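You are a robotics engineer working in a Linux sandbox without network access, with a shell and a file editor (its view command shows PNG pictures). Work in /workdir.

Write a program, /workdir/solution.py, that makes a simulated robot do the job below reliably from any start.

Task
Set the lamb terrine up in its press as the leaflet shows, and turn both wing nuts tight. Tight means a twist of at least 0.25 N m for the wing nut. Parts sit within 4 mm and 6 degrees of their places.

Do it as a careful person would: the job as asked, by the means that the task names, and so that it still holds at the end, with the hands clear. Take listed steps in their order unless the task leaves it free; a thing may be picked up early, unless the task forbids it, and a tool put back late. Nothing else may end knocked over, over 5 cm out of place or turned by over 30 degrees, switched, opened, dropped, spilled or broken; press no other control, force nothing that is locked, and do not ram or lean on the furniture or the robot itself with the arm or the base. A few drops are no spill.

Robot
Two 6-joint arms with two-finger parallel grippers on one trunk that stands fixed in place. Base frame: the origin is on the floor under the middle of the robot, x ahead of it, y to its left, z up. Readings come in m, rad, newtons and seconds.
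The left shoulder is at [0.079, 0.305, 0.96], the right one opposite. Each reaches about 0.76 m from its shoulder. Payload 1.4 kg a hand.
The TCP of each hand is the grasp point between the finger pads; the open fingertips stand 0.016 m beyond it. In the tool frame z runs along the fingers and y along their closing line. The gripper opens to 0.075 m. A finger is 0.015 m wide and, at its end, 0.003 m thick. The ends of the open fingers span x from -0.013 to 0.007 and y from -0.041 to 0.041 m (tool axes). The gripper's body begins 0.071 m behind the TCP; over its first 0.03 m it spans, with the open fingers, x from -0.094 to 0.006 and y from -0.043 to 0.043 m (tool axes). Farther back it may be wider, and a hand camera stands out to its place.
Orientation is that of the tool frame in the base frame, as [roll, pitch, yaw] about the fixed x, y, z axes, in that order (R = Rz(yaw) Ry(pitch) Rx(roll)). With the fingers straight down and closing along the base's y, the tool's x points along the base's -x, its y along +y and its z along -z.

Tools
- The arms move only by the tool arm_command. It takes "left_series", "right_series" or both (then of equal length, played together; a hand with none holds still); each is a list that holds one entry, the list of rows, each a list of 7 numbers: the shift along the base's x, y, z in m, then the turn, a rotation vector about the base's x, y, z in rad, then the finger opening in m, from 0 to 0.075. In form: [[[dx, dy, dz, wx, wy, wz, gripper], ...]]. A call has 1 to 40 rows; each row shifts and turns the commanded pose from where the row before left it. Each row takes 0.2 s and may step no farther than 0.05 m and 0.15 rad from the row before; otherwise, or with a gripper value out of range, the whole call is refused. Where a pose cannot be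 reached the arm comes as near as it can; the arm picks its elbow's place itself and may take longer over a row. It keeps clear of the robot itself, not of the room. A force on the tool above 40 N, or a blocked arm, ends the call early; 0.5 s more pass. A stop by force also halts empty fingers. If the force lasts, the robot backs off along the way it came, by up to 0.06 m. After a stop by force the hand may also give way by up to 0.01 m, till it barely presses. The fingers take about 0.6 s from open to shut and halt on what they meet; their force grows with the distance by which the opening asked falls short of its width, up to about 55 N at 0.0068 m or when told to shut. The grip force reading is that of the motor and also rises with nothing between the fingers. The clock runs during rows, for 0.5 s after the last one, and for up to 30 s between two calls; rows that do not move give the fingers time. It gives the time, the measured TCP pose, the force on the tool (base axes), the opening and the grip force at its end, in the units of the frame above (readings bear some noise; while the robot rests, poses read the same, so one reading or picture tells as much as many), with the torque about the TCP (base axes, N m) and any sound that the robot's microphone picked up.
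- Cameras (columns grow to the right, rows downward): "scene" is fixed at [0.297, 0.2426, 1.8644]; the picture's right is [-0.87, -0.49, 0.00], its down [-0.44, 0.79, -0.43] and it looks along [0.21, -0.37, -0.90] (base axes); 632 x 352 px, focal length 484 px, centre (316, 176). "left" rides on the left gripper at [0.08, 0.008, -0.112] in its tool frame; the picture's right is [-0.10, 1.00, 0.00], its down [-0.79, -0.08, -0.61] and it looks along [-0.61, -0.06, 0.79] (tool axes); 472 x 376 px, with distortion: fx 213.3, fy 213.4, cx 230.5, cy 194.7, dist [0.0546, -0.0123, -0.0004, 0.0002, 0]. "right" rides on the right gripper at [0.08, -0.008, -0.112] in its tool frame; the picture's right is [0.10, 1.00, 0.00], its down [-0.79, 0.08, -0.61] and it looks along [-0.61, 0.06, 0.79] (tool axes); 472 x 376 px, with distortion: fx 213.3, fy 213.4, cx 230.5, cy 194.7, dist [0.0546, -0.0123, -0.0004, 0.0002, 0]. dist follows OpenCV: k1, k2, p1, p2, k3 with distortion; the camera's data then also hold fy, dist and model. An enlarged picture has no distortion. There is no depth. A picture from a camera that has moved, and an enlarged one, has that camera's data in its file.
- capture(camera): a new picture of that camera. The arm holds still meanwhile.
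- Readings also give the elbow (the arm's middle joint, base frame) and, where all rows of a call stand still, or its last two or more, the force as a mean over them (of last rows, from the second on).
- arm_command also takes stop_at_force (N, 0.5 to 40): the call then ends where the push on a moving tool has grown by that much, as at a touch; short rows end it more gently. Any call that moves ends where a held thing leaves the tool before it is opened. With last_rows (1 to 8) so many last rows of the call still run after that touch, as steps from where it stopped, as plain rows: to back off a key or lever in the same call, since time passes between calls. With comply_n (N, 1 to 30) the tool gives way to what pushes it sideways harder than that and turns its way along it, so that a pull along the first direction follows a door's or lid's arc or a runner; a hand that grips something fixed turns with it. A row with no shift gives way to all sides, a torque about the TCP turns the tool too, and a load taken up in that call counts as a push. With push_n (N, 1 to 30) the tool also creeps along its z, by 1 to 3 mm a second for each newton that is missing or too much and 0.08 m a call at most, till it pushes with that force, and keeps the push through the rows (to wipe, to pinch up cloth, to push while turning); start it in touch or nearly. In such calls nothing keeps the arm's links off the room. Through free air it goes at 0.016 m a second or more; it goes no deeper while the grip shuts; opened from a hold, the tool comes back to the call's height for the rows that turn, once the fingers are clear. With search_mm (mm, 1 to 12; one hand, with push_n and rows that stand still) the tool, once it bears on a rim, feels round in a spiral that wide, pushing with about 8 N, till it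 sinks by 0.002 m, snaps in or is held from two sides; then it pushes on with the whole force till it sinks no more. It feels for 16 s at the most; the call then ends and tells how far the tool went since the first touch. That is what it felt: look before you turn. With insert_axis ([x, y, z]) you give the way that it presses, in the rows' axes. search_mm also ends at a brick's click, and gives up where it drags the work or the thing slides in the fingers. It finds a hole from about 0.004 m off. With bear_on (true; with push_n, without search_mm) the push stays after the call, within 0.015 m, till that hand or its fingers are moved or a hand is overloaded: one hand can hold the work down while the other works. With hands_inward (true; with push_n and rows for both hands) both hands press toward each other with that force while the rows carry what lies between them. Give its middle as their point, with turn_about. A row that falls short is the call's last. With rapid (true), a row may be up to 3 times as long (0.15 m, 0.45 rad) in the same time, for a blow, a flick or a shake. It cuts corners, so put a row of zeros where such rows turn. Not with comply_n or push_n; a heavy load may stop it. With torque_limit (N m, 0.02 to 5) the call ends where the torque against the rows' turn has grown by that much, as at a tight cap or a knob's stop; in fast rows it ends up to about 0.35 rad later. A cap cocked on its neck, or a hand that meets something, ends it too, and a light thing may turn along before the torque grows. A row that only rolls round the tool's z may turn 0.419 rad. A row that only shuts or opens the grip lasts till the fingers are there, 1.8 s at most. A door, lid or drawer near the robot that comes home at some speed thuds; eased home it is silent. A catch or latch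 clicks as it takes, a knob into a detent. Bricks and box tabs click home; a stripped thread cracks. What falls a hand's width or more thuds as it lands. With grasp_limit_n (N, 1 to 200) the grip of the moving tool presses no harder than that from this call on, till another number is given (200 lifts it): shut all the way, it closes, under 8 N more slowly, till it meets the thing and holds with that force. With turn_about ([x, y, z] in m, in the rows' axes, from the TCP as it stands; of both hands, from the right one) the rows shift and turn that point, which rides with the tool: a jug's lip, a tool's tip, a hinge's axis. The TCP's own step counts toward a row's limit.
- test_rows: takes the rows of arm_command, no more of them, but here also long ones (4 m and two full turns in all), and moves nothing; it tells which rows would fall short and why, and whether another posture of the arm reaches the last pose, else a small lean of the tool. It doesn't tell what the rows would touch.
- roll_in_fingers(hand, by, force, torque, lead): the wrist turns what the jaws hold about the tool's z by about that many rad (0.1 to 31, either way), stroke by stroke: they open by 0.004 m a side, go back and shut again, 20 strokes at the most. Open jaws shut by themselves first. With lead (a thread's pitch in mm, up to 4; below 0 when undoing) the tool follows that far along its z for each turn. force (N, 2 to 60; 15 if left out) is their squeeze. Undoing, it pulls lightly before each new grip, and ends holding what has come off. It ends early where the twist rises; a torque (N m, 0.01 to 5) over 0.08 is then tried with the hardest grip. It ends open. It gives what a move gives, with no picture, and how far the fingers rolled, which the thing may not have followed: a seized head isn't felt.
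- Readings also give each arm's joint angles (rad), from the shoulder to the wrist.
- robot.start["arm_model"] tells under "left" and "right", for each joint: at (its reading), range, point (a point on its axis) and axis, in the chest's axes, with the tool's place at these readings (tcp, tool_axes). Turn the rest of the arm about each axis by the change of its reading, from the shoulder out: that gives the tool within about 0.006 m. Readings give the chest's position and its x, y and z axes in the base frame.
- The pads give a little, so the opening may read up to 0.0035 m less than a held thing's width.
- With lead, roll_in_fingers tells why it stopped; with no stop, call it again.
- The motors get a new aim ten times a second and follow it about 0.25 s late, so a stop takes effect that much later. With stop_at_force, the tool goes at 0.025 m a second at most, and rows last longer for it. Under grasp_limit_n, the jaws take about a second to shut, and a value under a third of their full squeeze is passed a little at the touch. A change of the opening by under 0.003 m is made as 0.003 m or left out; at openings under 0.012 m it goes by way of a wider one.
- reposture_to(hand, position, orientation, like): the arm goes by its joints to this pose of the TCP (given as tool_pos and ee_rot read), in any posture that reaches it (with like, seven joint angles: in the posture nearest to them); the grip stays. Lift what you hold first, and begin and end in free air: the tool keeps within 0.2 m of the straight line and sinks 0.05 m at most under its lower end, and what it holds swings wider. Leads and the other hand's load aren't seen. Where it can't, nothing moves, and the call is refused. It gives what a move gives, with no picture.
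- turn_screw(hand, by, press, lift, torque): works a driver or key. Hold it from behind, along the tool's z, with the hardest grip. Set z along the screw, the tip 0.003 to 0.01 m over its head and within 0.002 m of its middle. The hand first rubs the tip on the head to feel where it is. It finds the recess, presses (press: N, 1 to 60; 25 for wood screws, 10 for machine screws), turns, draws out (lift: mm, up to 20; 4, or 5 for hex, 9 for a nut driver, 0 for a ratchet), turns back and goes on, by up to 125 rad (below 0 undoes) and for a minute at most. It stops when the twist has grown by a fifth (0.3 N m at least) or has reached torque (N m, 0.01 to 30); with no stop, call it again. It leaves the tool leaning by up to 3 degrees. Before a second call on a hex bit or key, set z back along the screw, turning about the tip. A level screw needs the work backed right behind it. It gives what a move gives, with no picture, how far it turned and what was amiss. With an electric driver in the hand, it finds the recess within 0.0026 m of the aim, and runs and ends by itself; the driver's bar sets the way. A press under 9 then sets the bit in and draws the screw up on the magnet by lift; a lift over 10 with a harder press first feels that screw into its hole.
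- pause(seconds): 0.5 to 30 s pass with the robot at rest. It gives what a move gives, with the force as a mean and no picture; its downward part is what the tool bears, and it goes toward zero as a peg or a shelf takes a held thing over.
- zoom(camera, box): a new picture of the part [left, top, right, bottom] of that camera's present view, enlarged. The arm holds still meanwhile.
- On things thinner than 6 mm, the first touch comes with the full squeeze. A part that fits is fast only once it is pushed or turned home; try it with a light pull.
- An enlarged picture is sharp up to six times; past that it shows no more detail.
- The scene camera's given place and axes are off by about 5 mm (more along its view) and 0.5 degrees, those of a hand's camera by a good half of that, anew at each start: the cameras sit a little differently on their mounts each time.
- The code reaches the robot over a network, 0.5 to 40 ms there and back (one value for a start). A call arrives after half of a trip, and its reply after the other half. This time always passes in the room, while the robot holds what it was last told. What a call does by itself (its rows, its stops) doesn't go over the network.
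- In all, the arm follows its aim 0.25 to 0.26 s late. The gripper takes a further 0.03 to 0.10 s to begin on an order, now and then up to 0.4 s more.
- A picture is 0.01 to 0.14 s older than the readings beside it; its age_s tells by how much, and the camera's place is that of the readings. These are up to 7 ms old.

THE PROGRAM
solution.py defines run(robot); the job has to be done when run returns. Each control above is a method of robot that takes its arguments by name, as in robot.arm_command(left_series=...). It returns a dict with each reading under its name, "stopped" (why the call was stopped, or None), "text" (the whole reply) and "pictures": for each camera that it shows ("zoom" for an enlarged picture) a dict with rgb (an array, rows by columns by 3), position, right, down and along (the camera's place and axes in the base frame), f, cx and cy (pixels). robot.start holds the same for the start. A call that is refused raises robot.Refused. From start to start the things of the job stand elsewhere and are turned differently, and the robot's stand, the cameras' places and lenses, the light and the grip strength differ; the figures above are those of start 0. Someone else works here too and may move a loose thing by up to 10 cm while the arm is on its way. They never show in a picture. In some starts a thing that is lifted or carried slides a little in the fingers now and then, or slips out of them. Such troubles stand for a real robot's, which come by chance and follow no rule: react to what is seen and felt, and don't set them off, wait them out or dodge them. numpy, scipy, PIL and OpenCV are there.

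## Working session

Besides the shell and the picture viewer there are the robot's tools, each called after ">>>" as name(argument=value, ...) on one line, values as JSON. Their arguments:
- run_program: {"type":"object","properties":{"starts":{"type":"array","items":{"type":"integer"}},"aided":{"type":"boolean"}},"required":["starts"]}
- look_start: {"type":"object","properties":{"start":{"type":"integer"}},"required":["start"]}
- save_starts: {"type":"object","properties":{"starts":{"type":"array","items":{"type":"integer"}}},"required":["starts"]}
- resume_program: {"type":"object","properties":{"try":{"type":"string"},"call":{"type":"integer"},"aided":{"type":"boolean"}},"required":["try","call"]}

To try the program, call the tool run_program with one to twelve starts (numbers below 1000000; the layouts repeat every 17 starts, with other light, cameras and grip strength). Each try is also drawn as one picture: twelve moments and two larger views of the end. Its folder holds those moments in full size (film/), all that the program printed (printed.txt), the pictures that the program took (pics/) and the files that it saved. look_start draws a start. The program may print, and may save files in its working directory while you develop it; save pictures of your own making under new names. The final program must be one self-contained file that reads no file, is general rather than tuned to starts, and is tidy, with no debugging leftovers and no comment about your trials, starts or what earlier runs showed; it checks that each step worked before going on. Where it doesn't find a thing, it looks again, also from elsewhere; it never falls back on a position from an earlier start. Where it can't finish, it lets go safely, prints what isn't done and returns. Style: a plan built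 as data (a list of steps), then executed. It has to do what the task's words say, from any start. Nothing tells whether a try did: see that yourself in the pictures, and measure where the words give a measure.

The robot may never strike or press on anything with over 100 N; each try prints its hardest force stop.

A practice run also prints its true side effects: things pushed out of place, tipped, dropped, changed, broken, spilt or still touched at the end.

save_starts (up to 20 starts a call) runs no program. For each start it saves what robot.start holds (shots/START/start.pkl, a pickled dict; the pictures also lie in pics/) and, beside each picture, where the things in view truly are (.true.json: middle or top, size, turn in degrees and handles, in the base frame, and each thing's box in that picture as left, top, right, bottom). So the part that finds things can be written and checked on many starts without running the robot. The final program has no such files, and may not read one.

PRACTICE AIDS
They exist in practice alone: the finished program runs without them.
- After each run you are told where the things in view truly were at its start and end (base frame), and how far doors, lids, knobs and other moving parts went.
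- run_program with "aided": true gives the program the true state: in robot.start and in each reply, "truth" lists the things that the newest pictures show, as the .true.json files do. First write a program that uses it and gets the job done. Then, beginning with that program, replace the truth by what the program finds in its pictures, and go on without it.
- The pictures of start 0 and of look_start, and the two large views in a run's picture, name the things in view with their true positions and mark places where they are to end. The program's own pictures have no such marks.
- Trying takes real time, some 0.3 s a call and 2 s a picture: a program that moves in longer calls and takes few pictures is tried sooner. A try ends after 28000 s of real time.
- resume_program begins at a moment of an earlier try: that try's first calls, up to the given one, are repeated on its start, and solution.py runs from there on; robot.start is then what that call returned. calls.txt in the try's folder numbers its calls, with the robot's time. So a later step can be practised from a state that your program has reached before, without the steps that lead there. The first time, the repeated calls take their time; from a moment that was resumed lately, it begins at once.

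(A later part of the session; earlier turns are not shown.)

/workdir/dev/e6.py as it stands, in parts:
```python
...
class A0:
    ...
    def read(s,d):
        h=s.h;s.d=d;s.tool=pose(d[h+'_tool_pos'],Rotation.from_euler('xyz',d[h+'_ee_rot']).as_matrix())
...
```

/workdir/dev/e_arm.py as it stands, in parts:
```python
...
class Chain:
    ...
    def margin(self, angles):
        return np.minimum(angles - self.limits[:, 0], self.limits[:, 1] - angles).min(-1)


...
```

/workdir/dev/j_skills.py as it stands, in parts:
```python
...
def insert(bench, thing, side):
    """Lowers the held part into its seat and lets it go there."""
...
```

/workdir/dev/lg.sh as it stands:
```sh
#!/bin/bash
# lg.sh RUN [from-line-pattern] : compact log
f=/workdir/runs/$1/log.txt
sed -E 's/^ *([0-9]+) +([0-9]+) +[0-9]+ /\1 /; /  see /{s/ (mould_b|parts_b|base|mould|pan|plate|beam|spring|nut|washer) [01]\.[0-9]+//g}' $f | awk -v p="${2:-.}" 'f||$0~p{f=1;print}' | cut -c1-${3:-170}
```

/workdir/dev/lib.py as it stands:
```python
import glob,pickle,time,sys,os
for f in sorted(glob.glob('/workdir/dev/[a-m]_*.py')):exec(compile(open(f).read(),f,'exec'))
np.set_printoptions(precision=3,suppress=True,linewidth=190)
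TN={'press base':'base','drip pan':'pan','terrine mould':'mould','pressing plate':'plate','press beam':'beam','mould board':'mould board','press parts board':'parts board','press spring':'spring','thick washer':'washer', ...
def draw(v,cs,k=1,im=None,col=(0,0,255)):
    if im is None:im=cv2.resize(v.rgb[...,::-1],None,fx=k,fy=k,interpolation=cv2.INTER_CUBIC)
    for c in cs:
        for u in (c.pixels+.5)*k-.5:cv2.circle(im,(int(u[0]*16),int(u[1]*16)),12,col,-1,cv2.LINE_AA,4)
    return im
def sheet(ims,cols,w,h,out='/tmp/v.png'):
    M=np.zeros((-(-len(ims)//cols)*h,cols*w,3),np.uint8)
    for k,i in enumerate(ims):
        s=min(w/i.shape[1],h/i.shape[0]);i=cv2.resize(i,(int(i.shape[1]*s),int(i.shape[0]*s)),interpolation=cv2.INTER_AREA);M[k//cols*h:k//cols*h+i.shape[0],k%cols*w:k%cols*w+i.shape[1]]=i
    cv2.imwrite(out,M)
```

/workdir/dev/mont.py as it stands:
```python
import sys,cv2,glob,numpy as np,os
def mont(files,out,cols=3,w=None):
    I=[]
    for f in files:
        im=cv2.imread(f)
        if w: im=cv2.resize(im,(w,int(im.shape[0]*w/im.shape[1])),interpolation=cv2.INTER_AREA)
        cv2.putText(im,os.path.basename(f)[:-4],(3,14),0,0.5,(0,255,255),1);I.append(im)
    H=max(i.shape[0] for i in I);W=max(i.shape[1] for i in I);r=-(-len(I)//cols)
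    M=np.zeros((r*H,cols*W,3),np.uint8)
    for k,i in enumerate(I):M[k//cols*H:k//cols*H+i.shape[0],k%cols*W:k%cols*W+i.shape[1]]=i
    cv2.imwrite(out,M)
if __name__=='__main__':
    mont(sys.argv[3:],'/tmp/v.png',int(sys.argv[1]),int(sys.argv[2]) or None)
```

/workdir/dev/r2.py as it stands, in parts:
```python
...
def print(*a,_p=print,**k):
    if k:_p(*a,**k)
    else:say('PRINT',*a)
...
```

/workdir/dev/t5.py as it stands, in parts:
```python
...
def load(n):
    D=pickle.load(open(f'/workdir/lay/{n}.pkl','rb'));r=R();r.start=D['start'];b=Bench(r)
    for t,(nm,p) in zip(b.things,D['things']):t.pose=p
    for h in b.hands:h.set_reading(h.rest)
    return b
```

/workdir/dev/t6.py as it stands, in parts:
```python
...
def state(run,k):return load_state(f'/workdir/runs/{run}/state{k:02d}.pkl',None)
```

```bash
cd /workdir/dev; for s in 7 12 2 8 13; do echo == $s; ./lg.sh 021_start$s . 200 | grep -E "insert|feel|\*(washer|spring|base)" | awk '/insert (washer|spring)/{f=1} /insert (pan|mould|plate|beam)/{f=0} f' | grep -B3 -E "feel" | grep -E "feel|insert|\*(washer|spring)" | awk '/feel/{print p; print} {p=$0}' | grep -v "feel.*feel" | cut -c1-190 | head -24; done
```

```text
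== 7
593   see 136 left f872 z2.1 *spring 0.73(6 10 -1|1/1)
625   feel True 29 49.4(1,-1) 49.3(0,-1) 46.7(-0,-0) 45.9(-1,-1) 44.8(-1,-0) 43.4(0,-1) 42.5(0,-1) 42.1(1,-1) 41.5(1,-1) 40.3(-0,-1) 40.4(-0,-1) 40.4(0,-1) 40.4(-1,-1) 40.3(-1,-1) 38.0(-1,-2
626   see 137 left f1060 z0.6 *spring 0.69(6 10 0|1/1)
663   feel True 38 37.9(-1,-2) 37.2(-0,-2) 33.9(-1,-2) 30.4(-1,-2) 28.4(-0,-3) 26.1(0,-2) 22.7(0,-3) 19.3(0,-3) 15.9(1,-4) 13.9(1,-4) 13.8(1,-4) 13.9(1,-4) 13.6(1,-4) 13.5(0,-4) 13.5(1,-4) 1
696   see 148 left f960 z1.4 *spring 0.70(7 8 1|0/1)
710   feel True 13 48.0(0,-0) 48.0(0,-0) 46.6(1,0) 46.7(-0,0) 45.7(-0,-0) 44.9(-0,-1) 43.4(-0,0) 43.0(1,-0) 42.6(-1,-0) 41.2(-1,-0) 39.2(-0,1) 38.2(-0,-1) 35.9(-0,-0)
711   see 149 left f1104 z1.2 *spring 0.72(6 8 1|0/1)
726   feel True 16 36.0(0,-0) 35.2(1,-0) 33.1(1,-0) 31.8(-0,-1) 29.6(1,-2) 27.1(1,-2) 24.3(0,-2) 23.3(1,-2) 22.3(1,-2) 19.5(1,-2) 16.7(1,-2) 13.6(1,-2) 10.5(1,-1) 7.7(0,-1) 3.7(1,-2) 1.9(1,-
761   see 159 left f1279 z1.5 *washer 0.97(1 11 2|1/0)
793   feel True 31 18.8(0,-1) 17.5(1,-0) 15.2(-0,0) 15.3(-1,-2) 14.9(-1,-3) 15.1(-0,-2) 15.2(-1,1) 15.3(-0,1) 15.1(-1,-0) 15.2(-0,-2) 15.2(-0,-2) 15.3(2,-1) 15.1(2,3) 15.0(2,4) 10.6(-0,4) 5.
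794   see 160 left f1277 z0.9 *washer 0.88(-0 10 1|1/1)
797   feel True 4 5.6(-0,4) 3.9(-0,4) 3.3(-1,4) 1.2(-0,4)
830   see 170 right f1281 z0.9 *washer 0.92(4 8 2|0/0)
839   feel True 9 19.1(-0,0) 18.1(-1,0) 16.8(-1,1) 15.7(-1,-0) 15.2(0,-0) 14.2(1,-0) 14.3(1,-0) 10.1(-0,-0) 7.0(-0,0)
840   see 171 right f1279 z1.7 *washer 0.71(5 8 2|0/0)
843   feel True 4 6.9(1,2) 4.0(1,2) 2.1(1,1) 1.7(1,1)
== 12
424   see 108 left f971 z1.7 *spring 0.59(8 4 0|1/3)
433   feel True 9 48.4(0,-0) 47.2(1,-1) 45.2(0,1) 43.4(-0,1) 43.2(-0,0) 42.9(0,-0) 41.4(-0,-0) 39.9(0,0) 37.2(1,-0)
434   see 109 left f1135 z1.7 *spring 0.64(7 4 1|1/3)
446   feel True 13 36.9(-1,-0) 32.7(-0,1) 30.7(-1,-0) 27.9(-1,-0) 25.7(-0,-1) 22.3(-1,-0) 19.3(-1,-0) 15.8(-1,-0) 15.7(-1,-0) 12.2(-1,-0) 8.2(-1,0) 4.8(-1,-0) 1.9(-1,-0)
484   see 121 left f1000 z1.4 *spring 0.67(8 5 2|0/2)
521   feel False 37 47.9(0,-1) 46.5(-1,-0) 46.6(-0,-1) 46.5(-0,-1) 46.3(-1,-1) 46.4(-0,-1) 46.2(-1,-0) 46.4(-0,-0) 46.4(-1,-0) 46.5(-0,-1) 46.4(0,-1) 46.1(1,-1) 46.1(1,0) 46.1(1,2) 46.4(1,2)
528   see 124 left f1060 z1.0 *spring 0.70(7 3 2|0/3)
559   feel True 30 49.7(0,-0) 49.5(0,-0) 47.2(-1,-1) 46.8(-0,-1) 46.7(-0,-0) 46.7(-0,-1) 46.8(-0,-1) 46.7(-1,-0) 46.8(-1,-0) 46.8(-0,-0) 46.8(0,-1) 46.7(1,-1) 46.6(0,-0) 42.2(3,2) 38.2(3,2) 
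560   see 125 left f1174 z1.2 *spring 0.71(7 4 2|2/2)
614   feel True 55 36.3(3,3) 30.2(3,2) 22.4(3,2) 16.9(3,2) 16.9(3,2) 16.8(3,2) 16.8(2,2) 17.0(3,1) 16.9(4,1) 16.5(4,2) 16.6(4,1) 16.7(3,2) 16.6(3,2) 16.7(4,1) 16.6(4,1) 8.2(4,1) 3.6(4,1) 2.7
648   see 135 left f1278 z1.3 *washer 0.89(7 5 1|0/0)
662   feel True 15 19.7(-1,0) 18.1(-0,0) 17.5(-0,-1) 17.0(-1,-0) 14.7(-0,0) 14.7(0,0) 14.7(-0,0) 14.7(1,0) 14.7(-0,0) 14.6(0,0) 14.6(0,0) 14.6(0,0) 11.8(1,0) 8.6(1,0) 4.1(1,0)
663   see 136 left f1278 z1.9 *washer 0.88(6 4 2|1/1)
664   feel True 2 3.8(-0,1) 1.1(-0,1)
696   see 146 right f1276 z2.7 *washer 0.91(9 2 1|1/1)
708   feel True 9 18.6(1,0) 18.4(1,-0) 16.8(1,0) 16.8(1,-0) 16.4(1,-0) 14.0(0,-0) 12.0(1,0) 10.2(1,0) 6.9(0,0)
709   see 147 right f1276 z2.1 *washer 0.94(9 2 2|0/0)
712   feel True 4 6.9(0,1) 3.6(1,2) 2.2(1,1) 1.4(1,1)
716   see 148 right f1284 z2.6 *washer 0.66(10 1 -1|1/0)
779   feel False 10 15.2(-0,-0) 13.7(-0,1) 13.6(-0,1) 13.7(0,1) 13.6(0,0) 13.6(0,0) 13.6(0,0) 13.5(1,0) 13.6(0,0) 13.8(0,0)
== 2
515   see 123 left f1261 z1.3 *spring 0.80(4 8 0|0/1)
553   feel True 39 49.8(-0,0) 47.3(0,1) 45.3(-0,0) 44.4(0,0) 44.3(0,-0) 44.3(0,-1) 44.2(0,-1) 44.2(1,-1) 44.2(1,-1) 44.0(-0,-0) 43.9(-1,0) 43.9(-1,0) 43.8(0,-1) 44.1(0,-1) 43.9(3,-2) 44.1(2,
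554   see 124 left f1278 z1.9 *spring 0.80(4 7 -1|2/3)
595   feel True 42 37.0(-3,2) 34.1(-3,3) 30.5(-3,3) 29.6(-3,3) 27.5(-3,3) 24.9(-3,3) 24.2(-3,3) 21.5(-3,3) 19.8(-3,2) 16.2(-4,3) 12.2(-3,2) 8.1(-3,2) 5.0(-3,2) 3.2(-4,3) 1.9(-3,3)
635   see 137 right f917 z1.2 *spring 0.72(10 7 -2|1/8)
645   feel True 10 48.4(0,0) 46.7(0,0) 45.1(-0,1) 43.7(-0,1) 43.8(0,-0) 43.5(1,-0) 43.4(2,-0) 43.4(0,-1) 40.3(2,-1) 37.5(1,-2)
646   see 138 right f1060 z1.5 *spring 0.73(10 7 -1|1/6)
733   feel True 88 36.9(2,-2) 33.3(2,-1) 25.5(3,-1) 22.4(3,-1) 20.5(2,-1) 19.6(2,-1) 19.9(2,-1) 17.5(3,-0) 14.9(3,-0) 13.2(2,-1) 13.4(2,-1) 13.6(3,-0) 9.0(2,0) 6.6(3,0) 2.9(3,1) 1.3(3,0)
766   see 149 left f1278 z0.5 *washer 0.98(4 10 0|0/0)
804   feel False 38 18.3(-0,-0) 16.4(-1,0) 15.3(-0,-0) 15.3(-1,-2) 15.4(-1,-3) 15.1(0,-0) 15.0(0,1) 15.2(-0,2) 15.5(-1,-1) 15.5(-1,-2) 15.6(0,-2) 15.3(1,0) 15.5(2,2) 15.3(1,3) 15.3(1,2) 15.6
812   see 152 left f1276 z2.9 *washer 0.94(4 10 1|0/0)
846   feel True 34 18.7(-0,-0) 16.6(-0,0) 15.1(-0,-0) 14.9(-1,-3) 15.1(-1,-2) 14.8(-0,-1) 14.9(1,1) 14.7(0,1) 14.9(0,1) 15.3(-1,-2) 15.4(-0,-2) 15.4(-0,-2) 15.2(2,2) 15.2(2,3) 15.1(1,3) 13.2
847   see 153 left f1278 z1.7 *washer 0.91(4 9 2|0/0)
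851   feel True 5 6.7(-0,3) 5.3(-1,3) 3.9(-0,3) 2.2(-0,3) 1.1(-1,2)
884   see 163 right f1278 z1.5 *washer 0.97(8 4 2|0/0)
915   feel True 32 18.9(-1,-0) 17.1(0,1) 15.6(0,-0) 15.7(1,-1) 15.7(1,-0) 15.9(1,-1) 15.8(1,-0) 15.5(0,-1) 15.5(0,-1) 15.8(1,-1) 15.9(1,0) 15.9(1,0) 15.8(1,0) 11.4(-2,3) 11.2(-2,3) 8.3(-2,3)
916   see 164 right f1278 z1.4 *washer 0.93(8 4 1|1/2)
919   feel True 4 6.8(-2,2) 4.2(-2,3) 2.7(-2,3) 1.3(-2,3)
923   see 165 right f1276 z1.9 *washer 0.88(10 5 1|1/0)
987   feel False 10 14.8(0,-0) 13.5(0,-0) 13.4(-0,0) 13.4(0,-0) 13.3(-0,0) 13.2(0,-0) 13.1(1,-0) 13.2(1,-0) 13.2(1,-0) 13.0(0,-0)
987   feel False 10 14.8(0,-0) 13.5(0,-0) 13.4(-0,0) 13.4(0,-0) 13.3(-0,0) 13.2(0,-0) 13.1(1,-0) 13.2(1,-0) 13.2(1,-0) 13.0(0,-0)
1060   feel False 10 15.5(1,0) 13.8(1,0) 13.8(0,-0) 14.0(-0,-0) 13.7(-0,-0) 13.6(-0,-0) 13.5(0,-0) 13.5(0,-0) 13.5(0,-0) 13.7(-0,0)
== 8
555   see 97 left f851 z0.7 *spring 0.73(11 1 -1|0/1)
571   feel True 13 48.9(0,-1) 48.8(0,-1) 47.6(0,-1) 45.9(-0,-0) 45.9(0,0) 45.7(0,0) 45.5(1,0) 44.8(0,0) 43.8(0,0) 42.9(-0,-0) 41.5(-0,-1) 39.2(-1,-1) 37.5(-0,-1)
572   see 98 left f1047 z0.5 *spring 0.72(12 2 -0|0/1)
587   feel True 16 37.5(0,-1) 37.2(-0,-1) 36.0(-0,-1) 33.2(0,-2) 31.1(-0,-2) 28.7(0,-3) 26.8(-0,-3) 24.0(0,-3) 19.4(1,-3) 17.2(-0,-3) 14.3(0,-3) 12.2(0,-3) 9.2(0,-3) 6.0(0,-3) 2.8(0,-3) -0.5
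626   see 110 right f1258 z2.1 *spring 0.77(10 -1 8|1/179)
635   feel True 10 49.3(0,0) 47.5(1,0) 47.4(0,0) 46.5(0,0) 45.7(0,0) 44.9(0,0) 42.3(1,1) 41.7(0,0) 40.5(-0,-0) 35.0(-0,0)
636   see 111 right f1278 z1.9 *spring 0.75(10 -2 8|0/179)
682   feel False 47 35.0(-0,0) 27.1(-0,0) 19.0(1,1) 9.0(1,1) 6.8(2,1) 6.0(1,1) 5.8(1,0) 5.7(2,1) 5.5(2,2) 5.3(2,2) 5.0(1,1) 4.7(1,1) 5.5(2,2) 4.7(1,2) 4.0(0,1) 3.8(-1,0) 3.9(-1,0)
718   see 121 left f1276 z2.0 *washer 0.89(8 2 2|0/0)
766   feel True 46 18.1(-0,0) 17.4(-1,-1) 15.6(-1,-1) 15.5(-0,-2) 15.4(0,0) 15.3(-0,0) 15.4(0,-1) 15.6(1,-2) 13.3(1,4) 12.1(1,4) 11.2(1,4) 10.5(2,4) 8.3(1,4) 8.5(2,4) 8.5(1,5) 7.7(1,4)
767   see 122 left f1276 z1.3 *washer 0.97(7 1 2|1/2)
785   feel True 19 8.3(1,4) 9.9(0,4) 8.6(0,4) 8.5(1,4) 7.8(1,4) 6.5(1,5) 5.1(1,4) 4.8(1,4) 4.7(1,4) 4.4(1,4) 3.5(1,4) 2.5(1,4) 2.4(1,4) 2.4(1,5) 2.5(1,5) 2.2(1,5) 2.0(1,5) 2.0(1,5) 1.8(1,5)
815   see 132 right f1276 z2.0 *washer 0.97(7 -4 1|0/0)
824   feel True 9 18.6(-0,-0) 16.9(-0,-0) 15.2(-1,-1) 13.3(-1,0) 13.4(-0,0) 12.7(-0,0) 10.3(-0,1) 8.6(-0,-0) 6.4(-0,0)
825   see 133 right f1278 z1.7 *washer 0.94(7 -4 1|1/1)
827   feel True 3 5.9(-0,0) 3.1(-1,1) 1.1(-1,0)
831   see 134 right f1276 z2.5 *washer 0.66(8 -3 1|0/0)
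923   feel False 12 16.6(1,-1) 15.6(0,-1) 13.4(0,1) 13.3(-0,1) 13.1(0,-0) 12.8(0,-1) 12.4(1,-1) 12.3(0,-1) 12.3(0,-1) 12.6(1,-1) 12.4(1,-0) 12.3(0,-0)
923   feel False 12 16.6(1,-1) 15.6(0,-1) 13.4(0,1) 13.3(-0,1) 13.1(0,-0) 12.8(0,-1) 12.4(1,-1) 12.3(0,-1) 12.3(0,-1) 12.6(1,-1) 12.4(1,-0) 12.3(0,-0)
990   feel False 12 17.4(-0,-1) 17.2(0,-0) 16.1(1,-0) 15.1(-0,0) 14.3(1,0) 13.3(-0,-0) 13.0(1,0) 12.9(1,0) 13.0(0,-0) 12.9(-0,-0) 13.1(0,-0) 13.1(-1,-0)
== 13
515   see 121 left f1161 z2.4 *spring 0.77(-0 1 -0|0/1)
524   feel True 10 48.2(-0,0) 46.4(-0,1) 44.5(-0,-0) 43.3(-0,0) 43.3(1,0) 43.2(1,0) 43.2(0,0) 43.0(-1,1) 38.3(0,1) 35.0(0,0)
525   see 122 left f1246 z2.0 *spring 0.78(-0 2 -1|0/1)
554   feel False 30 34.3(0,0) 27.8(-0,0) 21.4(-1,0) 15.3(-1,-0) 13.0(-1,-0) 12.8(-1,-0) 13.1(-0,-0) 13.1(-0,-0) 13.0(-0,-0) 13.0(-1,-0) 13.1(-1,-0) 13.0(-1,-0) 13.0(-0,-1) 12.7(0,-1) 13.3(1,
589   see 133 left f1279 z1.5 *spring 0.77(0 -7 6|1/129)
621   feel True 32 49.0(-0,-0) 47.5(-0,-0) 46.7(0,-1) 45.5(-1,-2) 44.6(-0,-4) 43.9(0,-3) 43.8(0,-2) 43.9(-0,-2) 43.9(-0,-2) 44.0(0,-2) 44.6(1,-1) 45.1(1,1) 45.8(1,1) 42.8(-2,16) 40.5(-2,20) 
622   see 134 left f1277 z1.8 *spring 0.77(1 -7 7|1/129)
689   feel False 68 37.5(-4,17) 33.4(-5,16) 28.9(-4,18) 23.8(-3,20) 19.8(-3,20) 15.4(-1,20) 11.1(-0,21) 8.7(0,21) 7.7(-1,22) 7.4(-0,21) 7.7(1,21) 7.3(-2,22) 6.7(-3,23) 6.7(-4,23) 6.6(-4,23) 
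756   see 151 left f1097 z2.4 *spring 0.61(2 -3 8|2/139)
835   feel False 76 48.6(2,-2) 47.9(2,-3) 46.9(-0,-2) 46.7(-1,-2) 46.7(-1,-2) 46.6(-1,-2) 46.5(-1,-1) 46.8(-2,-2) 46.5(-2,-2) 43.5(2,-2) 42.2(3,-2) 42.3(3,-3) 42.0(3,-2) 42.4(2,-3) 42.6(2,-3
843   see 154 left f1187 z1.2 *spring 0.59(4 -1 8|0/131)
886   feel False 43 50.0(-0,1) 49.2(0,0) 45.5(-0,-3) 44.1(-0,-4) 43.1(1,-4) 44.7(0,-3) 47.1(-0,-1) 48.7(0,1) 48.9(0,1) 49.2(-1,1) 52.6(-4,5) 55.5(-1,-2) 54.0(2,-2) 52.0(4,-1) 49.9(5,-1)
895   see 157 left f1216 z1.9 *spring 0.73(4 -3 8|1/131)
933   feel False 38 49.4(0,-1) 48.6(-0,-2) 47.7(-0,-2) 46.6(-0,-2) 45.2(1,-3) 45.2(1,-2) 45.2(1,-2) 45.2(1,-1) 45.2(1,-1) 45.3(1,-1) 45.3(1,-1) 45.4(1,-1) 47.3(-0,-1) 49.3(-3,-0) 50.6(-4,1) 
940   see 160 left f1216 z2.2 *spring 0.71(4 -4 9|1/132)
984   feel False 41 49.2(0,1) 48.9(0,1) 48.8(0,1) 47.6(0,-0) 45.3(-1,-5) 44.3(-1,-5) 44.8(-1,-4) 45.0(-1,-3) 45.2(-1,-3) 46.9(1,0) 47.3(2,3) 47.2(1,8) 48.3(0,6) 50.7(-2,2) 52.2(-6,-4) 50.6(-
1052   see 180 right f857 z1.3 *spring 0.62(8 3 1|0/179)
1067   feel True 14 48.1(1,-0) 47.4(0,0) 46.7(0,0) 46.1(-1,-0) 45.7(0,-1) 45.8(1,0) 45.2(1,-0) 41.6(1,0) 41.4(0,0) 41.4(-0,-0) 41.3(-0,-0) 40.3(-0,-0) 38.2(0,0) 35.8(0,0)
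1068   see 181 right f1041 z1.0 *spring 0.54(9 3 2|1/180)
1101   feel False 34 36.5(1,-1) 31.9(0,-1) 24.9(-0,-1) 21.1(0,-1) 14.8(0,-1) 8.4(0,-1) 3.5(0,-2) 3.6(1,-2) 3.6(1,-2) 4.0(0,-1) 3.8(-0,-2) 3.6(0,-3) 3.3(1,-3) 2.8(1,-3) 3.5(2,-2) 4.3(1,-1) 5.
```

```bash
cd /workdir/dev; ./lg.sh 021_start2 "run the wing nuts down" 200 | grep -v "  settle" | grep -v "shut" | awk '/turn_nut/{n++} n>=2 || NR<16' | head -120
```

```text
1069 STEP run the wing nuts down False
1069 turn_nut nut 26 0.0005
1073   see 202 left f367 z2.9 *base 0.93(8 7 -1|0/0)
1074   see 203 left f879 z1.7 *nut 0.83(6 7 0|1/0)
1076   wind -0 off -3.0 -0.7 -10.3 yaw 0.1 M [ 0.03  0.   -0.02] F [-0.  0.  1.] lag7 -0.004 gap 65.8 h 8.2
1077   see 204 left f745 z1.2 *nut 0.83(6 7 0|1/0)
1081   wind 169 off -0.6 -2.6 -1.5 yaw 1.0 M [-0.04 -0.28  0.1 ] F [ 2. -2.  2.] lag7 -0.019 gap 41.8 h 7.6
1082   bear 0.0 dz [-1.19]
1084   wind -180 off -2.5 -1.5 -13.7 yaw -0.5 M [ 0.05  0.   -0.07] F [ 3. -1. -0.] lag7 0.003 gap 65.8 h 7.6
1085   see 205 left f678 z1.9 *nut 0.83(6 8 1|1/0)
1089   wind 181 off -0.8 -2.3 0.4 yaw 1.5 M [ 0.05 -0.29  0.09] F [ 0. -1.  0.] lag7 -0.021 gap 41.8 h 7.7
1090   bear 0.0 dz [-0.85]
1092   wind -180 off -3.0 -2.1 -14.2 yaw -0.4 M [-0.01 -0.08 -0.02] F [-3.  0. -2.] lag7 -0.001 gap 65.8 h 7.7
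1093   see 206 left f671 z1.7 *nut 0.82(6 7 1|0/0)
1097   wind 181 off -0.9 -2.8 -0.1 yaw 0.8 M [0.02 0.08 0.11] F [ 4. -3.  1.] lag7 -0.016 gap 41.8 h 7.5
1192 turn_nut nut 26 0.0005
1195   see 219 left f365 z4.5 *base 0.60(8 6 -1|0/0)
1196   see 220 left f1079 z2.2 *nut 0.87(10 5 1|0/0)
1198   wind -0 off -6.6 -3.8 -8.9 yaw -0.4 M [-0.03 -0.01  0.01] F [-1.  1. -1.] lag7 -0.008 gap 65.8 h 9.0
1199   see 221 left f830 z2.2 *nut 0.88(11 4 1|0/0)
1203   wind 181 off -0.9 2.2 -0.5 yaw 1.0 M [-0.03  0.06  0.07] F [ 5. -3.  2.] lag7 -0.030 gap 41.8 h 8.6
1204   bear 0.0 dz [-0.54]
1206   wind -180 off -5.8 -4.4 -10.5 yaw -0.9 M [-0.03 -0.04 -0.03] F [-6.  5. -3.] lag7 -0.001 gap 65.8 h 8.6
1207   see 222 left f790 z3.1 *nut 0.87(11 5 1|1/0)
1211   wind 180 off -0.3 3.1 -1.2 yaw 0.9 M [0.34 0.32 0.07] F [-1.  1.  0.] lag7 -0.020 gap 41.8 h 7.9
1212   bear 0.0 dz [-0.57]
1214   wind -180 off -5.7 -5.2 -10.0 yaw -0.8 M [-0.06 -0.04 -0.04] F [-6.  5. -2.] lag7 -0.002 gap 65.8 h 7.9
1215   see 223 left f785 z3.1 *nut 0.88(11 5 1|0/0)
1219   wind 181 off -0.5 2.6 0.8 yaw 1.3 M [0.05 0.07 0.11] F [-1.  1.  0.] lag7 -0.023 gap 41.8 h 7.2
1220   bear 0.0 dz [-0.52]
1222   wind -181 off -6.7 -5.4 -10.2 yaw -1.0 M [-0.05 -0.03 -0.05] F [-5.  4. -2.] lag7 -0.001 gap 65.8 h 7.2
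1223   see 224 left f790 z4.0 *nut 0.87(10 4 -0|1/0)
1227   wind 182 off -0.2 3.5 1.3 yaw 2.0 M [0.05 0.07 0.23] F [-4.  3.  1.] lag7 -0.036 gap 41.8 h 6.2
1228   bear 0.0 dz [-0.46]
1230   wind -180 off -4.2 -5.7 -9.9 yaw -1.1 M [ 0.01  0.03 -0.07] F [ 1. -2.  0.] lag7 0.003 gap 65.8 h 6.2
1231   see 225 left f797 z4.2 *nut 0.85(10 5 -0|1/0)
1235   wind 183 off -1.1 2.1 -0.1 yaw 2.8 M [0.23 0.26 0.45] F [ 4. -6.  1.] lag7 -0.049 gap 41.8 h 5.2
1236   bear 0.0 dz [-1.26]
1238   wind -180 off -4.9 -6.5 -10.3 yaw -1.0 M [-0.06  0.   -0.07] F [ 1. -1.  0.] lag7 0.000 gap 65.8 h 5.2
1239   see 226 left f797 z2.0 *nut 0.88(10 6 0|1/0)
1243 STOPPED stopped in row 3 (left hand): the torque grew by the amount asked; the commanded pose is now the measured one
1243 TEXT ['stopped in row 3 (left hand): the torque grew by the amount asked; the commanded pose is now the measured one']
1243   wind 183 off -7.7 -3.6 1.7 yaw 175.6 M [ 0.05  0.09 -0.14] F [ 0.  2. -0.] lag7 0.000 gap 41.8 h 5.2
1244   bear 0.0 dz [0.01]
1246 STATE 12 call 1246
1246 STEP run the wing nuts down 1
1246 free left
1247 free right
1262   see 227 scene f1633 z6.3
1262   see 228 scene f1633 z4.0
1262 turn_nut nut 26 0.0005
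1265   see 229 left f482 z3.0 *base 0.84(7 7 -1|0/0)
1266   see 230 left f850 z2.3 *nut 0.87(6 7 1|0/0)
1268   wind 1 off 0.8 0.1 2.4 yaw 1.2 M [-0.01  0.02 -0.01] F [ 1.  0. -0.] lag7 -0.021 gap 65.8 h 0.1
1269   see 231 left f750 z2.2 *nut 0.86(6 7 1|1/0)
1270 turn_nut nut 26 0.0005
1273   see 232 left f366 z2.6 *base 0.59(7 7 -1|0/0)
1274   see 233 left f1052 z2.0 *nut 0.86(8 6 1|0/0)
1276   wind 1 off -0.7 -0.9 0.9 yaw 1.2 M [ 0.01  0.04 -0.01] F [0. 1. 1.] lag7 -0.023 gap 65.8 h 6.5
1277   see 234 left f830 z2.6 *nut 0.88(8 6 1|0/0)
1281 STOPPED stopped in row 3 (left hand): the torque grew by the amount asked; the commanded pose is now the measured one
1281 TEXT ['stopped in row 3 (left hand): the torque grew by the amount asked; the commanded pose is now the measured one']
1281   wind 177 off -6.7 -3.2 -2.5 yaw 170.3 M [ 0.12  0.17 -0.1 ] F [-1.  0. -1.] lag7 0.000 gap 41.8 h 6.0
1282   bear 0.0 dz [0.1]
1284 STATE 13 call 1284
1284 STEP run the wing nuts down 2
1284 free left
1285 free right
1300   see 235 scene f1633 z4.1
1300   see 236 scene f1633 z3.5
1300 turn_nut nut 26 0.0005
1303   see 237 left f495 z2.1 *base 0.84(7 7 -1|0/0)
1304   see 238 left f864 z1.3 *nut 0.86(6 7 1|1/0)
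1306   wind 1 off -0.2 1.2 2.3 yaw 0.8 M [-0.01  0.03 -0.05] F [-1.  0.  1.] lag7 -0.010 gap 65.8 h 0.1
1307   see 239 left f744 z1.9 *nut 0.86(6 7 1|1/0)
1308 turn_nut nut 26 0.0005
1311   see 240 left f385 z2.6 *base 0.61(7 7 -1|0/0)
1312   see 241 left f1020 z1.8 *nut 0.86(8 7 1|1/0)
1314   wind 1 off -1.8 -1.5 1.1 yaw 0.7 M [0.01 0.04 0.03] F [ 1. -0.  0.] lag7 -0.015 gap 65.8 h 6.6
1315   see 242 left f803 z3.1 *nut 0.88(8 7 1|1/0)
1317 END SystemExit('wall')
1317 STATE 99 call 1317
```

```bash
cd /workdir/runs/021_start2; ls | grep -v -E "^(see|look)" | head -40; ls film | head -20; tail -5 calls.txt | cut -c1-300; cat printed.txt | tail -20 | cut -c1-400
```

```text
calls.txt
film
film.png
log.txt
moves.pkl
pics
printed.txt
solution.py
state00.pkl
state01.pkl
state02.pkl
state03.pkl
state04.pkl
state05.pkl
state06.pkl
state07.pkl
state08.pkl
state09.pkl
state10.pkl
state11.pkl
state12.pkl
state13.pkl
state99.pkl
00_0s.png
01_69s.png
02_142s.png
03_198s.png
04_317s.png
05_414s.png
06_649s.png
07_892s.png
08_1099s.png
09_1296s.png
10_1602s.png
11_1724s.png
1313 1720.7 s arm_command
1314 1721.4 s arm_command
1315 1721.4 s zoom
1316 1722.7 s arm_command
1317 1724.4 s arm_command
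```

```bash
cd /workdir/dev; R=/workdir/runs/021_start2; python mont.py 3 620 $R/see203.jpg $R/see218.jpg $R/see220.jpg $R/see224.jpg $R/see226.jpg $R/see241.jpg
```

```text
(no output)
```

View /tmp/v.png

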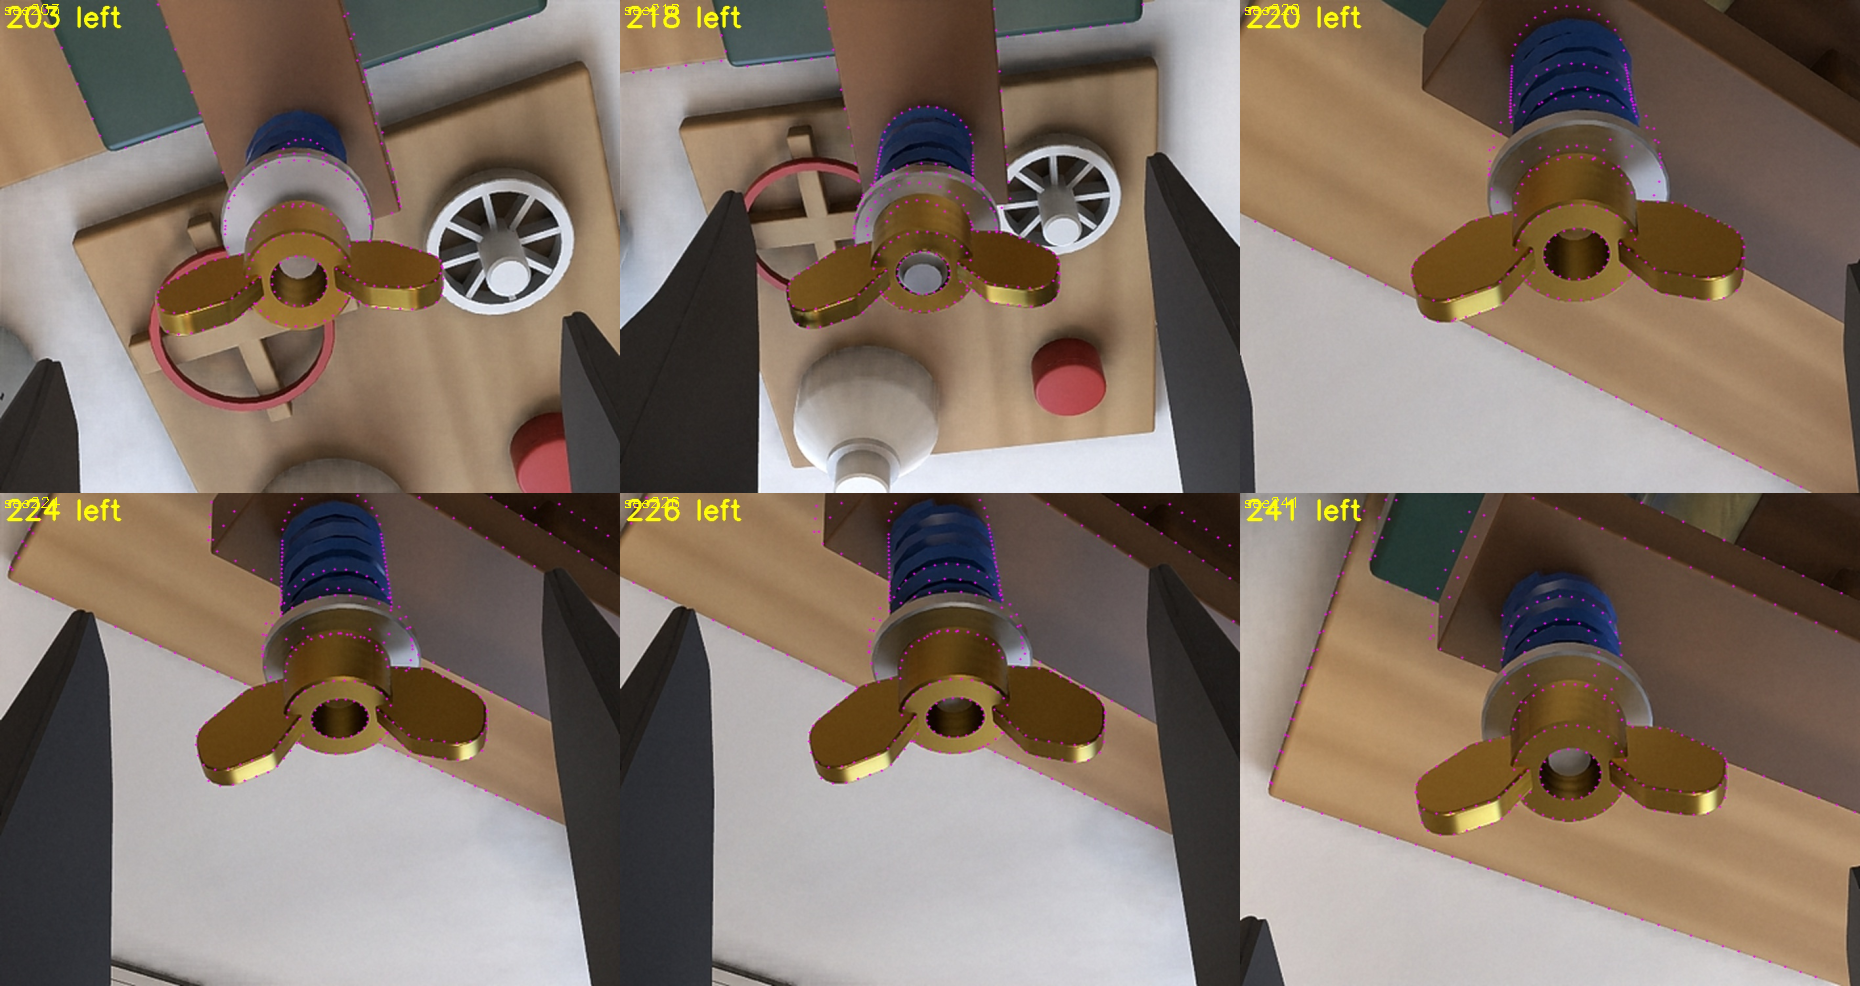

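```bash
cd /workdir/dev; cat > /tmp/q.py <<'E'
import pickle,numpy as np
np.set_printoptions(precision=0,suppress=True,linewidth=200)
M=pickle.load(open('/workdir/runs/021_start2/moves.pkl','rb'))
for m in M:
    if m['h']=='left' and (1056<=m['n']<=1090 or 1236<=m['n']<=1270 or 985<=m['n']<=996):
        print(m['n'],m['rows'],'lag',(m['aim']-m['q'])*1e3,'aim-goal',(m['aim']-m['goal'])*1e3,'q',np.degrees(m['q']),'F',np.array(m['f']),m['load'],round(m['gap']*1e3))
E
python /tmp/q.py
```

```text
985 1 lag [ -0.  11.  11. -16.   1.   1.] aim-goal [-2. -1.  2. -4.  3.  0.] q [-21.  16.   8. -17.  29.  97.] F [ 2. -2.  5.] 0.02 42
986 1 lag [ -1.   9.  13. -16.   1.   3.] aim-goal [-2. -1.  2. -3.  3.  1.] q [-21.  16.   8. -17.  29.  97.] F [ 2. -1.  5.] 0.02 42
987 1 lag [ -4.  10.  11. -10.   1.   7.] aim-goal [-2. -2.  3. -3.  3.  3.] q [-21.  15.   8. -18.  29.  97.] F [ 2. -1.  4.] 0.02 42
988 2 lag [ -0.  11.   9.  -7. -12.   1.] aim-goal [  0.  11.   8.  -6. -13.   1.] q [-21.  15.   8. -17.  29.  97.] F [ 1. -0.  2.] -0.3 42
990 40 lag [ 3. 11. -4.  6. 11.  0.] aim-goal [ 0. 11.  8. -6. 12. -0.] q [  -3.   16.    8.  -17.  -28. -103.] F [-3. -0. -1.] -0.3 42
992 3 lag [  1.  -5. -12.   6.  -9.   4.] aim-goal [  0.  -9.  -7.   5. -10.   0.] q [  -3.   16.    8.  -17.  -28. -103.] F [-4.  0. -4.] 0.25 42
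993 2 lag [-1.  0. -1.  1.  0.  2.] aim-goal [0. 0. 0. 0. 0. 0.] q [  -3.   16.    8.  -17.  -28. -103.] F [-0.  0. -1.] 0.0 42
994 2 lag [ 0. -0.  0.  1. -1.  3.] aim-goal [0. 0. 0. 0. 0. 0.] q [  -3.   16.    8.  -17.  -28. -103.] F [-1. -0. -1.] 0.0 57
995 5 lag [ 6.  4. -3.  3.  3. -7.] aim-goal [0. 0. 0. 0. 0. 0.] q [  -0.   17.   -1.   -7.  -28. -107.] F [-2. -1. -2.] 0.0 57
1056 1 lag [-1.  1.  5. -9.  2. -1.] aim-goal [-0. -2. -7.  2.  0.  0.] q [-40.  35. -22. -14.   9.  76.] F [ 1. -3.  2.] 0.02 42
1057 1 lag [ -2.   1.  10. -14.   2.  -1.] aim-goal [-0. -2. -6.  2.  0. -1.] q [-40.  35. -22. -14.   9.  76.] F [ 2. -1.  3.] 0.02 42
1058 1 lag [ -2.   4.   8. -13.   3.  -3.] aim-goal [-1. -3. -5.  1.  0. -2.] q [-40.  35. -22. -14.   9.  76.] F [ 3. -3.  4.] 0.02 42
1059 1 lag [ -2.   1.  12. -15.   3.  -4.] aim-goal [-0. -2. -6.  1.  0. -3.] q [-40.  35. -22. -14.   9.  76.] F [ 3. -4.  3.] 0.02 42
1060 1 lag [ -2.   0.  13. -13.   3.  -2.] aim-goal [-0. -4. -4.  0.  0. -4.] q [-40.  34. -22. -15.   9.  76.] F [ 1. -2.  1.] 0.02 42
1061 2 lag [-1. 15.  9. -0.  5. -1.] aim-goal [ 0. 15.  9. -1.  5.  0.] q [-40.  35. -22. -15.   9.  76.] F [-2.  1.  2.] -0.3 42
1063 40 lag [  1.   8.   7.   2.  -3. -12.] aim-goal [ 0. 15.  9. -2. -4. -0.] q [ -43.   37.  -25.   -8.  -10. -100.] F [-4.  4. -0.] -0.3 42
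1065 3 lag [ -0.  -8. -12.   4.   2.   0.] aim-goal [  0. -12.  -7.   2.   3.   0.] q [ -43.   37.  -26.   -8.  -10. -100.] F [-2.  3. -4.] 0.25 42
1066 2 lag [ 1.  1. -2.  3.  0. -1.] aim-goal [0. 0. 0. 0. 0. 0.] q [ -43.   37.  -26.   -8.  -10. -100.] F [ 0. -0.  0.] 0.0 42
1067 2 lag [-0.  1. -3.  4.  0. -0.] aim-goal [0. 0. 0. 0. 0. 0.] q [ -43.   37.  -26.   -8.  -10. -100.] F [-0. -0.  1.] 0.0 57
1068 5 lag [   8.   31. -105.   80.    2.   -6.] aim-goal [0. 0. 0. 0. 0. 0.] q [ -43.   37.  -32.   -2.  -11. -101.] F [-2.  2. -1.] 0.0 57
1070 2 lag [   6.   30. -103.   80.    1.   -4.] aim-goal [0. 0. 0. 0. 0. 0.] q [ -43.   38.  -32.   -2.  -10. -101.] F [ 1. -1.  0.] 0.0 66
1072 47 lag [  3.  -1. -54.  47.   2.   5.] aim-goal [0. 0. 0. 0. 0. 0.] q [ -4.  14.   3. -15.   0.  78.] F [-2. -0. -2.] 0.0 66
1075 5 lag [  4.   1. -42.  40.   0.  -3.] aim-goal [0. 0. 0. 0. 0. 0.] q [ -5.  14.  12. -24.   0.  80.] F [-4.  1. -1.] 0.0 66
1076 1 lag [  3.   2. -44.  40.  -0.  -4.] aim-goal [0. 0. 0. 0. 0. 0.] q [ -5.  14.  12. -24.   0.  80.] F [-0.  0.  1.] 0.0 66
1078 2 lag [  6.   0. -53.  50.  -2.  -8.] aim-goal [  5.   5. -38.  33.  -2.  -7.] q [ -5.  15.  10. -23.   0.  80.] F [-3. -0. -1.] 0.0 66
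1079 2 lag [  7.  -2. -50.  48.  -3.  -9.] aim-goal [  6.   1. -50.  46.  -2.  -8.] q [ -5.  15.   9. -22.   0.  80.] F [-2. -1. -1.] 0.0 66
1080 2 lag [  6.  -3. -50.  48.  -3.  -8.] aim-goal [  6.   1. -50.  46.  -2.  -8.] q [ -5.  15.   9. -22.   0.  80.] F [ 0.  0. -0.] 0.0 42
1081 25 lag [  3.  -3. -46.  50.  18. -19.] aim-goal [  6.   1. -50.  46.  -2.  -8.] q [-19.  16.   7. -22.  -1. -75.] F [ 2. -2.  2.] 0.0 42
1082 3 lag [  2.  24. -34.  36.   1.  -0.] aim-goal [0. 0. 0. 0. 0. 0.] q [-19.  15.   9. -24.  -1. -75.] F [ 3. -2.  8.] 0.0 42
1083 2 lag [  3.  13. -47.  44.   1.  -1.] aim-goal [0. 0. 0. 0. 0. 0.] q [-19.  15.  10. -24.  -1. -75.] F [ 2. -0.  2.] 0.0 66
1084 23 lag [  1.  -7. -46.  48.   0.   3.] aim-goal [0. 0. 0. 0. 0. 0.] q [ -5.  13.  14. -25.   0.  91.] F [ 3. -1. -0.] 0.0 66
1086 3 lag [  5.  -5. -61.  57.   1.  -1.] aim-goal [  4.  -4. -37.  37.  -1.  -1.] q [ -5.  13.  13. -23.   0.  91.] F [ 1. -0. -1.] 0.0 66
1087 2 lag [  6.  -4. -61.  53.   3.  -1.] aim-goal [  4.  -5. -56.  53.   1.  -1.] q [ -5.  13.  11. -22.   0.  91.] F [-1. -0. -2.] 0.0 66
1088 2 lag [  4.  -1. -61.  56.   3.  -6.] aim-goal [  4.  -5. -56.  53.   1.  -1.] q [ -5.  12.  11. -22.   0.  92.] F [-0. -0. -0.] 0.0 42
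1089 27 lag [  4.  -5. -52.  55.  17. -21.] aim-goal [  4.  -5. -56.  53.   1.  -1.] q [-19.  16.   7. -21.  -1. -74.] F [ 0. -1.  0.] 0.0 42
1090 3 lag [  3.  12. -18.  19.  -2.  -3.] aim-goal [0. 0. 0. 0. 0. 0.] q [-19.  15.   8. -23.  -1. -74.] F [ 5. -2.  9.] 0.0 42
1236 3 lag [  6.  21. -39.  39.  -4.  -8.] aim-goal [0. 0. 0. 0. 0. 0.] q [-43.  34. -19. -14. -11. -98.] F [ 3. -1.  5.] 0.0 42
1237 2 lag [  7.  24. -61.  52.  -4.  -7.] aim-goal [0. 0. 0. 0. 0. 0.] q [-43.  33. -18. -15. -11. -98.] F [0. 2. 1.] 0.0 66
1238 23 lag [ 14.   1. -43.  45.   9.   0.] aim-goal [0. 0. 0. 0. 0. 0.] q [-41.  36. -20. -16.   9.  79.] F [ 1. -1.  0.] 0.0 66
1240 3 lag [ 15.   1. -56.  47.   5.  -8.] aim-goal [ 12.   3. -37.  37.   6.  -1.] q [-40.  36. -22. -14.   9.  79.] F [-2.  0. -1.] 0.0 66
1241 2 lag [ 18.   0. -53.  43.   2. -11.] aim-goal [ 14.   1. -52.  45.   6.  -6.] q [-40.  36. -23. -13.   9.  79.] F [-1.  1. -1.] 0.0 66
1242 2 lag [ 16.  -2. -44.  32.   5. -10.] aim-goal [ 14.   1. -52.  45.   6.  -6.] q [-40.  36. -23. -12.   9.  79.] F [-1. -1.  0.] 0.0 42
1243 27 lag [0. 0. 0. 0. 0. 0.] aim-goal [  50.   -0.   -4.  -58.  333. 3013.] q [-40.  36. -23. -14.   9.  72.] F [ 0.  2. -0.] 0.0 42
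1244 2 lag [ 1.  1. -1.  1. -2. -3.] aim-goal [0. 0. 0. 0. 0. 0.] q [-40.  36. -23. -14.   9.  72.] F [-0. -0. -0.] 0.0 42
1245 2 lag [  1.   0.  -1.   1.  -2. -16.] aim-goal [0. 0. 0. 0. 0. 0.] q [-40.  36. -23. -14.   9.  72.] F [-0.  1. -0.] 0.0 66
1246 5 lag [ -5.   7. -15.   4.   2. -16.] aim-goal [0. 0. 0. 0. 0. 0.] q [-41.  36. -33.  -4.   9.  74.] F [-2.  3. -1.] 0.0 66
1247 2 lag [ -5.   7. -15.   4.   2. -16.] aim-goal [0. 0. 0. 0. 0. 0.] q [-41.  36. -33.  -4.   9.  74.] F [-2.  1. -1.] 0.0 75
1249 26 lag [  3.   1.  -1.   2.  -7. -25.] aim-goal [0. 0. 0. 0. 0. 0.] q [79. -3. 12. -8.  2.  0.] F [ 1.  2. -0.] 0.0 75
1263 2 lag [  5.   0.  -1.   1.  -7. -26.] aim-goal [0. 0. 0. 0. 0. 0.] q [79. -3. 12. -8.  2.  0.] F [ 0.  0. -0.] 0.0 66
1264 18 lag [ -5.   1.  -3.  -7.  -0. -14.] aim-goal [0. 0. 0. 0. 0. 0.] q [ -4.  12.   5. -15.   0.  92.] F [-2.  1. -1.] 0.0 66
1267 5 lag [  0.   4.   6.  -7.  -1. -22.] aim-goal [0. 0. 0. 0. 0. 0.] q [ -4.  12.  13. -24.   0.  93.] F [1. 0. 1.] 0.0 66
1268 1 lag [  0.   5.   3.  -5.  -1. -21.] aim-goal [0. 0. 0. 0. 0. 0.] q [ -4.  12.  13. -24.   0.  93.] F [ 1.  0. -0.] 0.0 66
1270 5 lag [ -4. -13.   0.   1.   1. -18.] aim-goal [0. 0. 0. 0. 0. 0.] q [ -4.  12.   5. -15.   0.  94.] F [-0.  1. -2.] 0.0 66
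```

```bash
cd /workdir/dev; cat t6.py; cat > /tmp/q.py <<'E'
import sys;sys.path.insert(0,'/workdir/dev')
exec(open('t6.py').read())
import glob
np.set_printoptions(precision=3,suppress=True,linewidth=200)
b=state('021_start2',11)[0];h=b.hands[0];c=h.chain
print(c.straight,c.limits.T,c.links)
for f in sorted(glob.glob('/workdir/runs/02[01]*/moves.pkl')+glob.glob('/workdir/runs/019*/moves.pkl')):
    M=pickle.load(open(f,'rb'))
    A=np.array([m['aim'] for m in M]);Q=np.array([m['q'] for m in M])
    k=np.argsort(A[:,2])[:3]
    print(f.split('/')[3],[(M[i]['n'],round(A[i,2]-c.straight,3),round(Q[i,2]-c.straight,3)) for i in k],'lim',c.margin(A).min().round(3))
E
export OMP_NUM_THREADS=1 OPENBLAS_NUM_THREADS=1; python /tmp/q.py
```

```text
# helpers for offline work with saved states
import os
_src=open('/workdir/dev/lib.py').read();exec(_src)
_d=open('/workdir/dev/dbg.py').read();import io,traceback
class Spy:pass
exec(_d[_d.index('def load_state'):_d.index('def brief')])
class Dbg:pass
def state(run,k):return load_state(f'/workdir/runs/{run}/state{k:02d}.pkl',None)
-1.3303324503896374 [[-3.019 -1.536 -1.536 -3.107 -1.536 -2.059]
 [ 2.583  2.059  1.484 -0.035  1.536  2.059]] [[ 0.02  -0.     0.041]
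 [ 0.    -0.     0.264]
 [ 0.245 -0.     0.06 ]
 [-0.     0.    -0.074]
 [ 0.     0.     0.   ]
 [-0.044  0.    -0.166]]
019_start1 [(644, np.float64(0.361), np.float64(0.344)), (645, np.float64(0.372), np.float64(0.358)), (653, np.float64(0.384), np.float64(0.368))] lim 0.063
019_start10 [(345, np.float64(0.607), np.float64(0.596)), (346, np.float64(0.622), np.float64(0.632)), (298, np.float64(0.624), np.float64(0.603))] lim 0.021
019_start12 [(310, np.float64(0.563), np.float64(0.566)), (60, np.float64(0.565), np.float64(0.593)), (306, np.float64(0.592), np.float64(0.606))] lim 0.005
019_start3 [(215, np.float64(0.506), np.float64(0.518)), (586, np.float64(0.555), np.float64(0.596)), (375, np.float64(0.581), np.float64(0.604))] lim 0.078
019_start7 [(227, np.float64(0.475), np.float64(0.485)), (222, np.float64(0.572), np.float64(0.564)), (220, np.float64(0.574), np.float64(0.564))] lim 0.092
021_start12 [(66, np.float64(0.552), np.float64(0.554)), (335, np.float64(0.622), np.float64(0.639)), (65, np.float64(0.622), np.float64(0.624))] lim 0.07
021_start13 [(991, np.float64(0.195), np.float64(0.249)), (990, np.float64(0.26), np.float64(0.316)), (993, np.float64(0.344), np.float64(0.378))] lim 0.096
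021_start2 [(399, np.float64(0.478), np.float64(0.485)), (398, np.float64(0.499), np.float64(0.53)), (402, np.float64(0.555), np.float64(0.57))] lim -0.076
021_start7 [(283, np.float64(0.447), np.float64(0.49)), (490, np.float64(0.546), np.float64(0.57)), (278, np.float64(0.552), np.float64(0.572))] lim 0.086
021_start8 [(353, np.float64(0.486), np.float64(0.492)), (350, np.float64(0.536), np.float64(0.567)), (351, np.float64(0.539), np.float64(0.559))] lim 0.027
```

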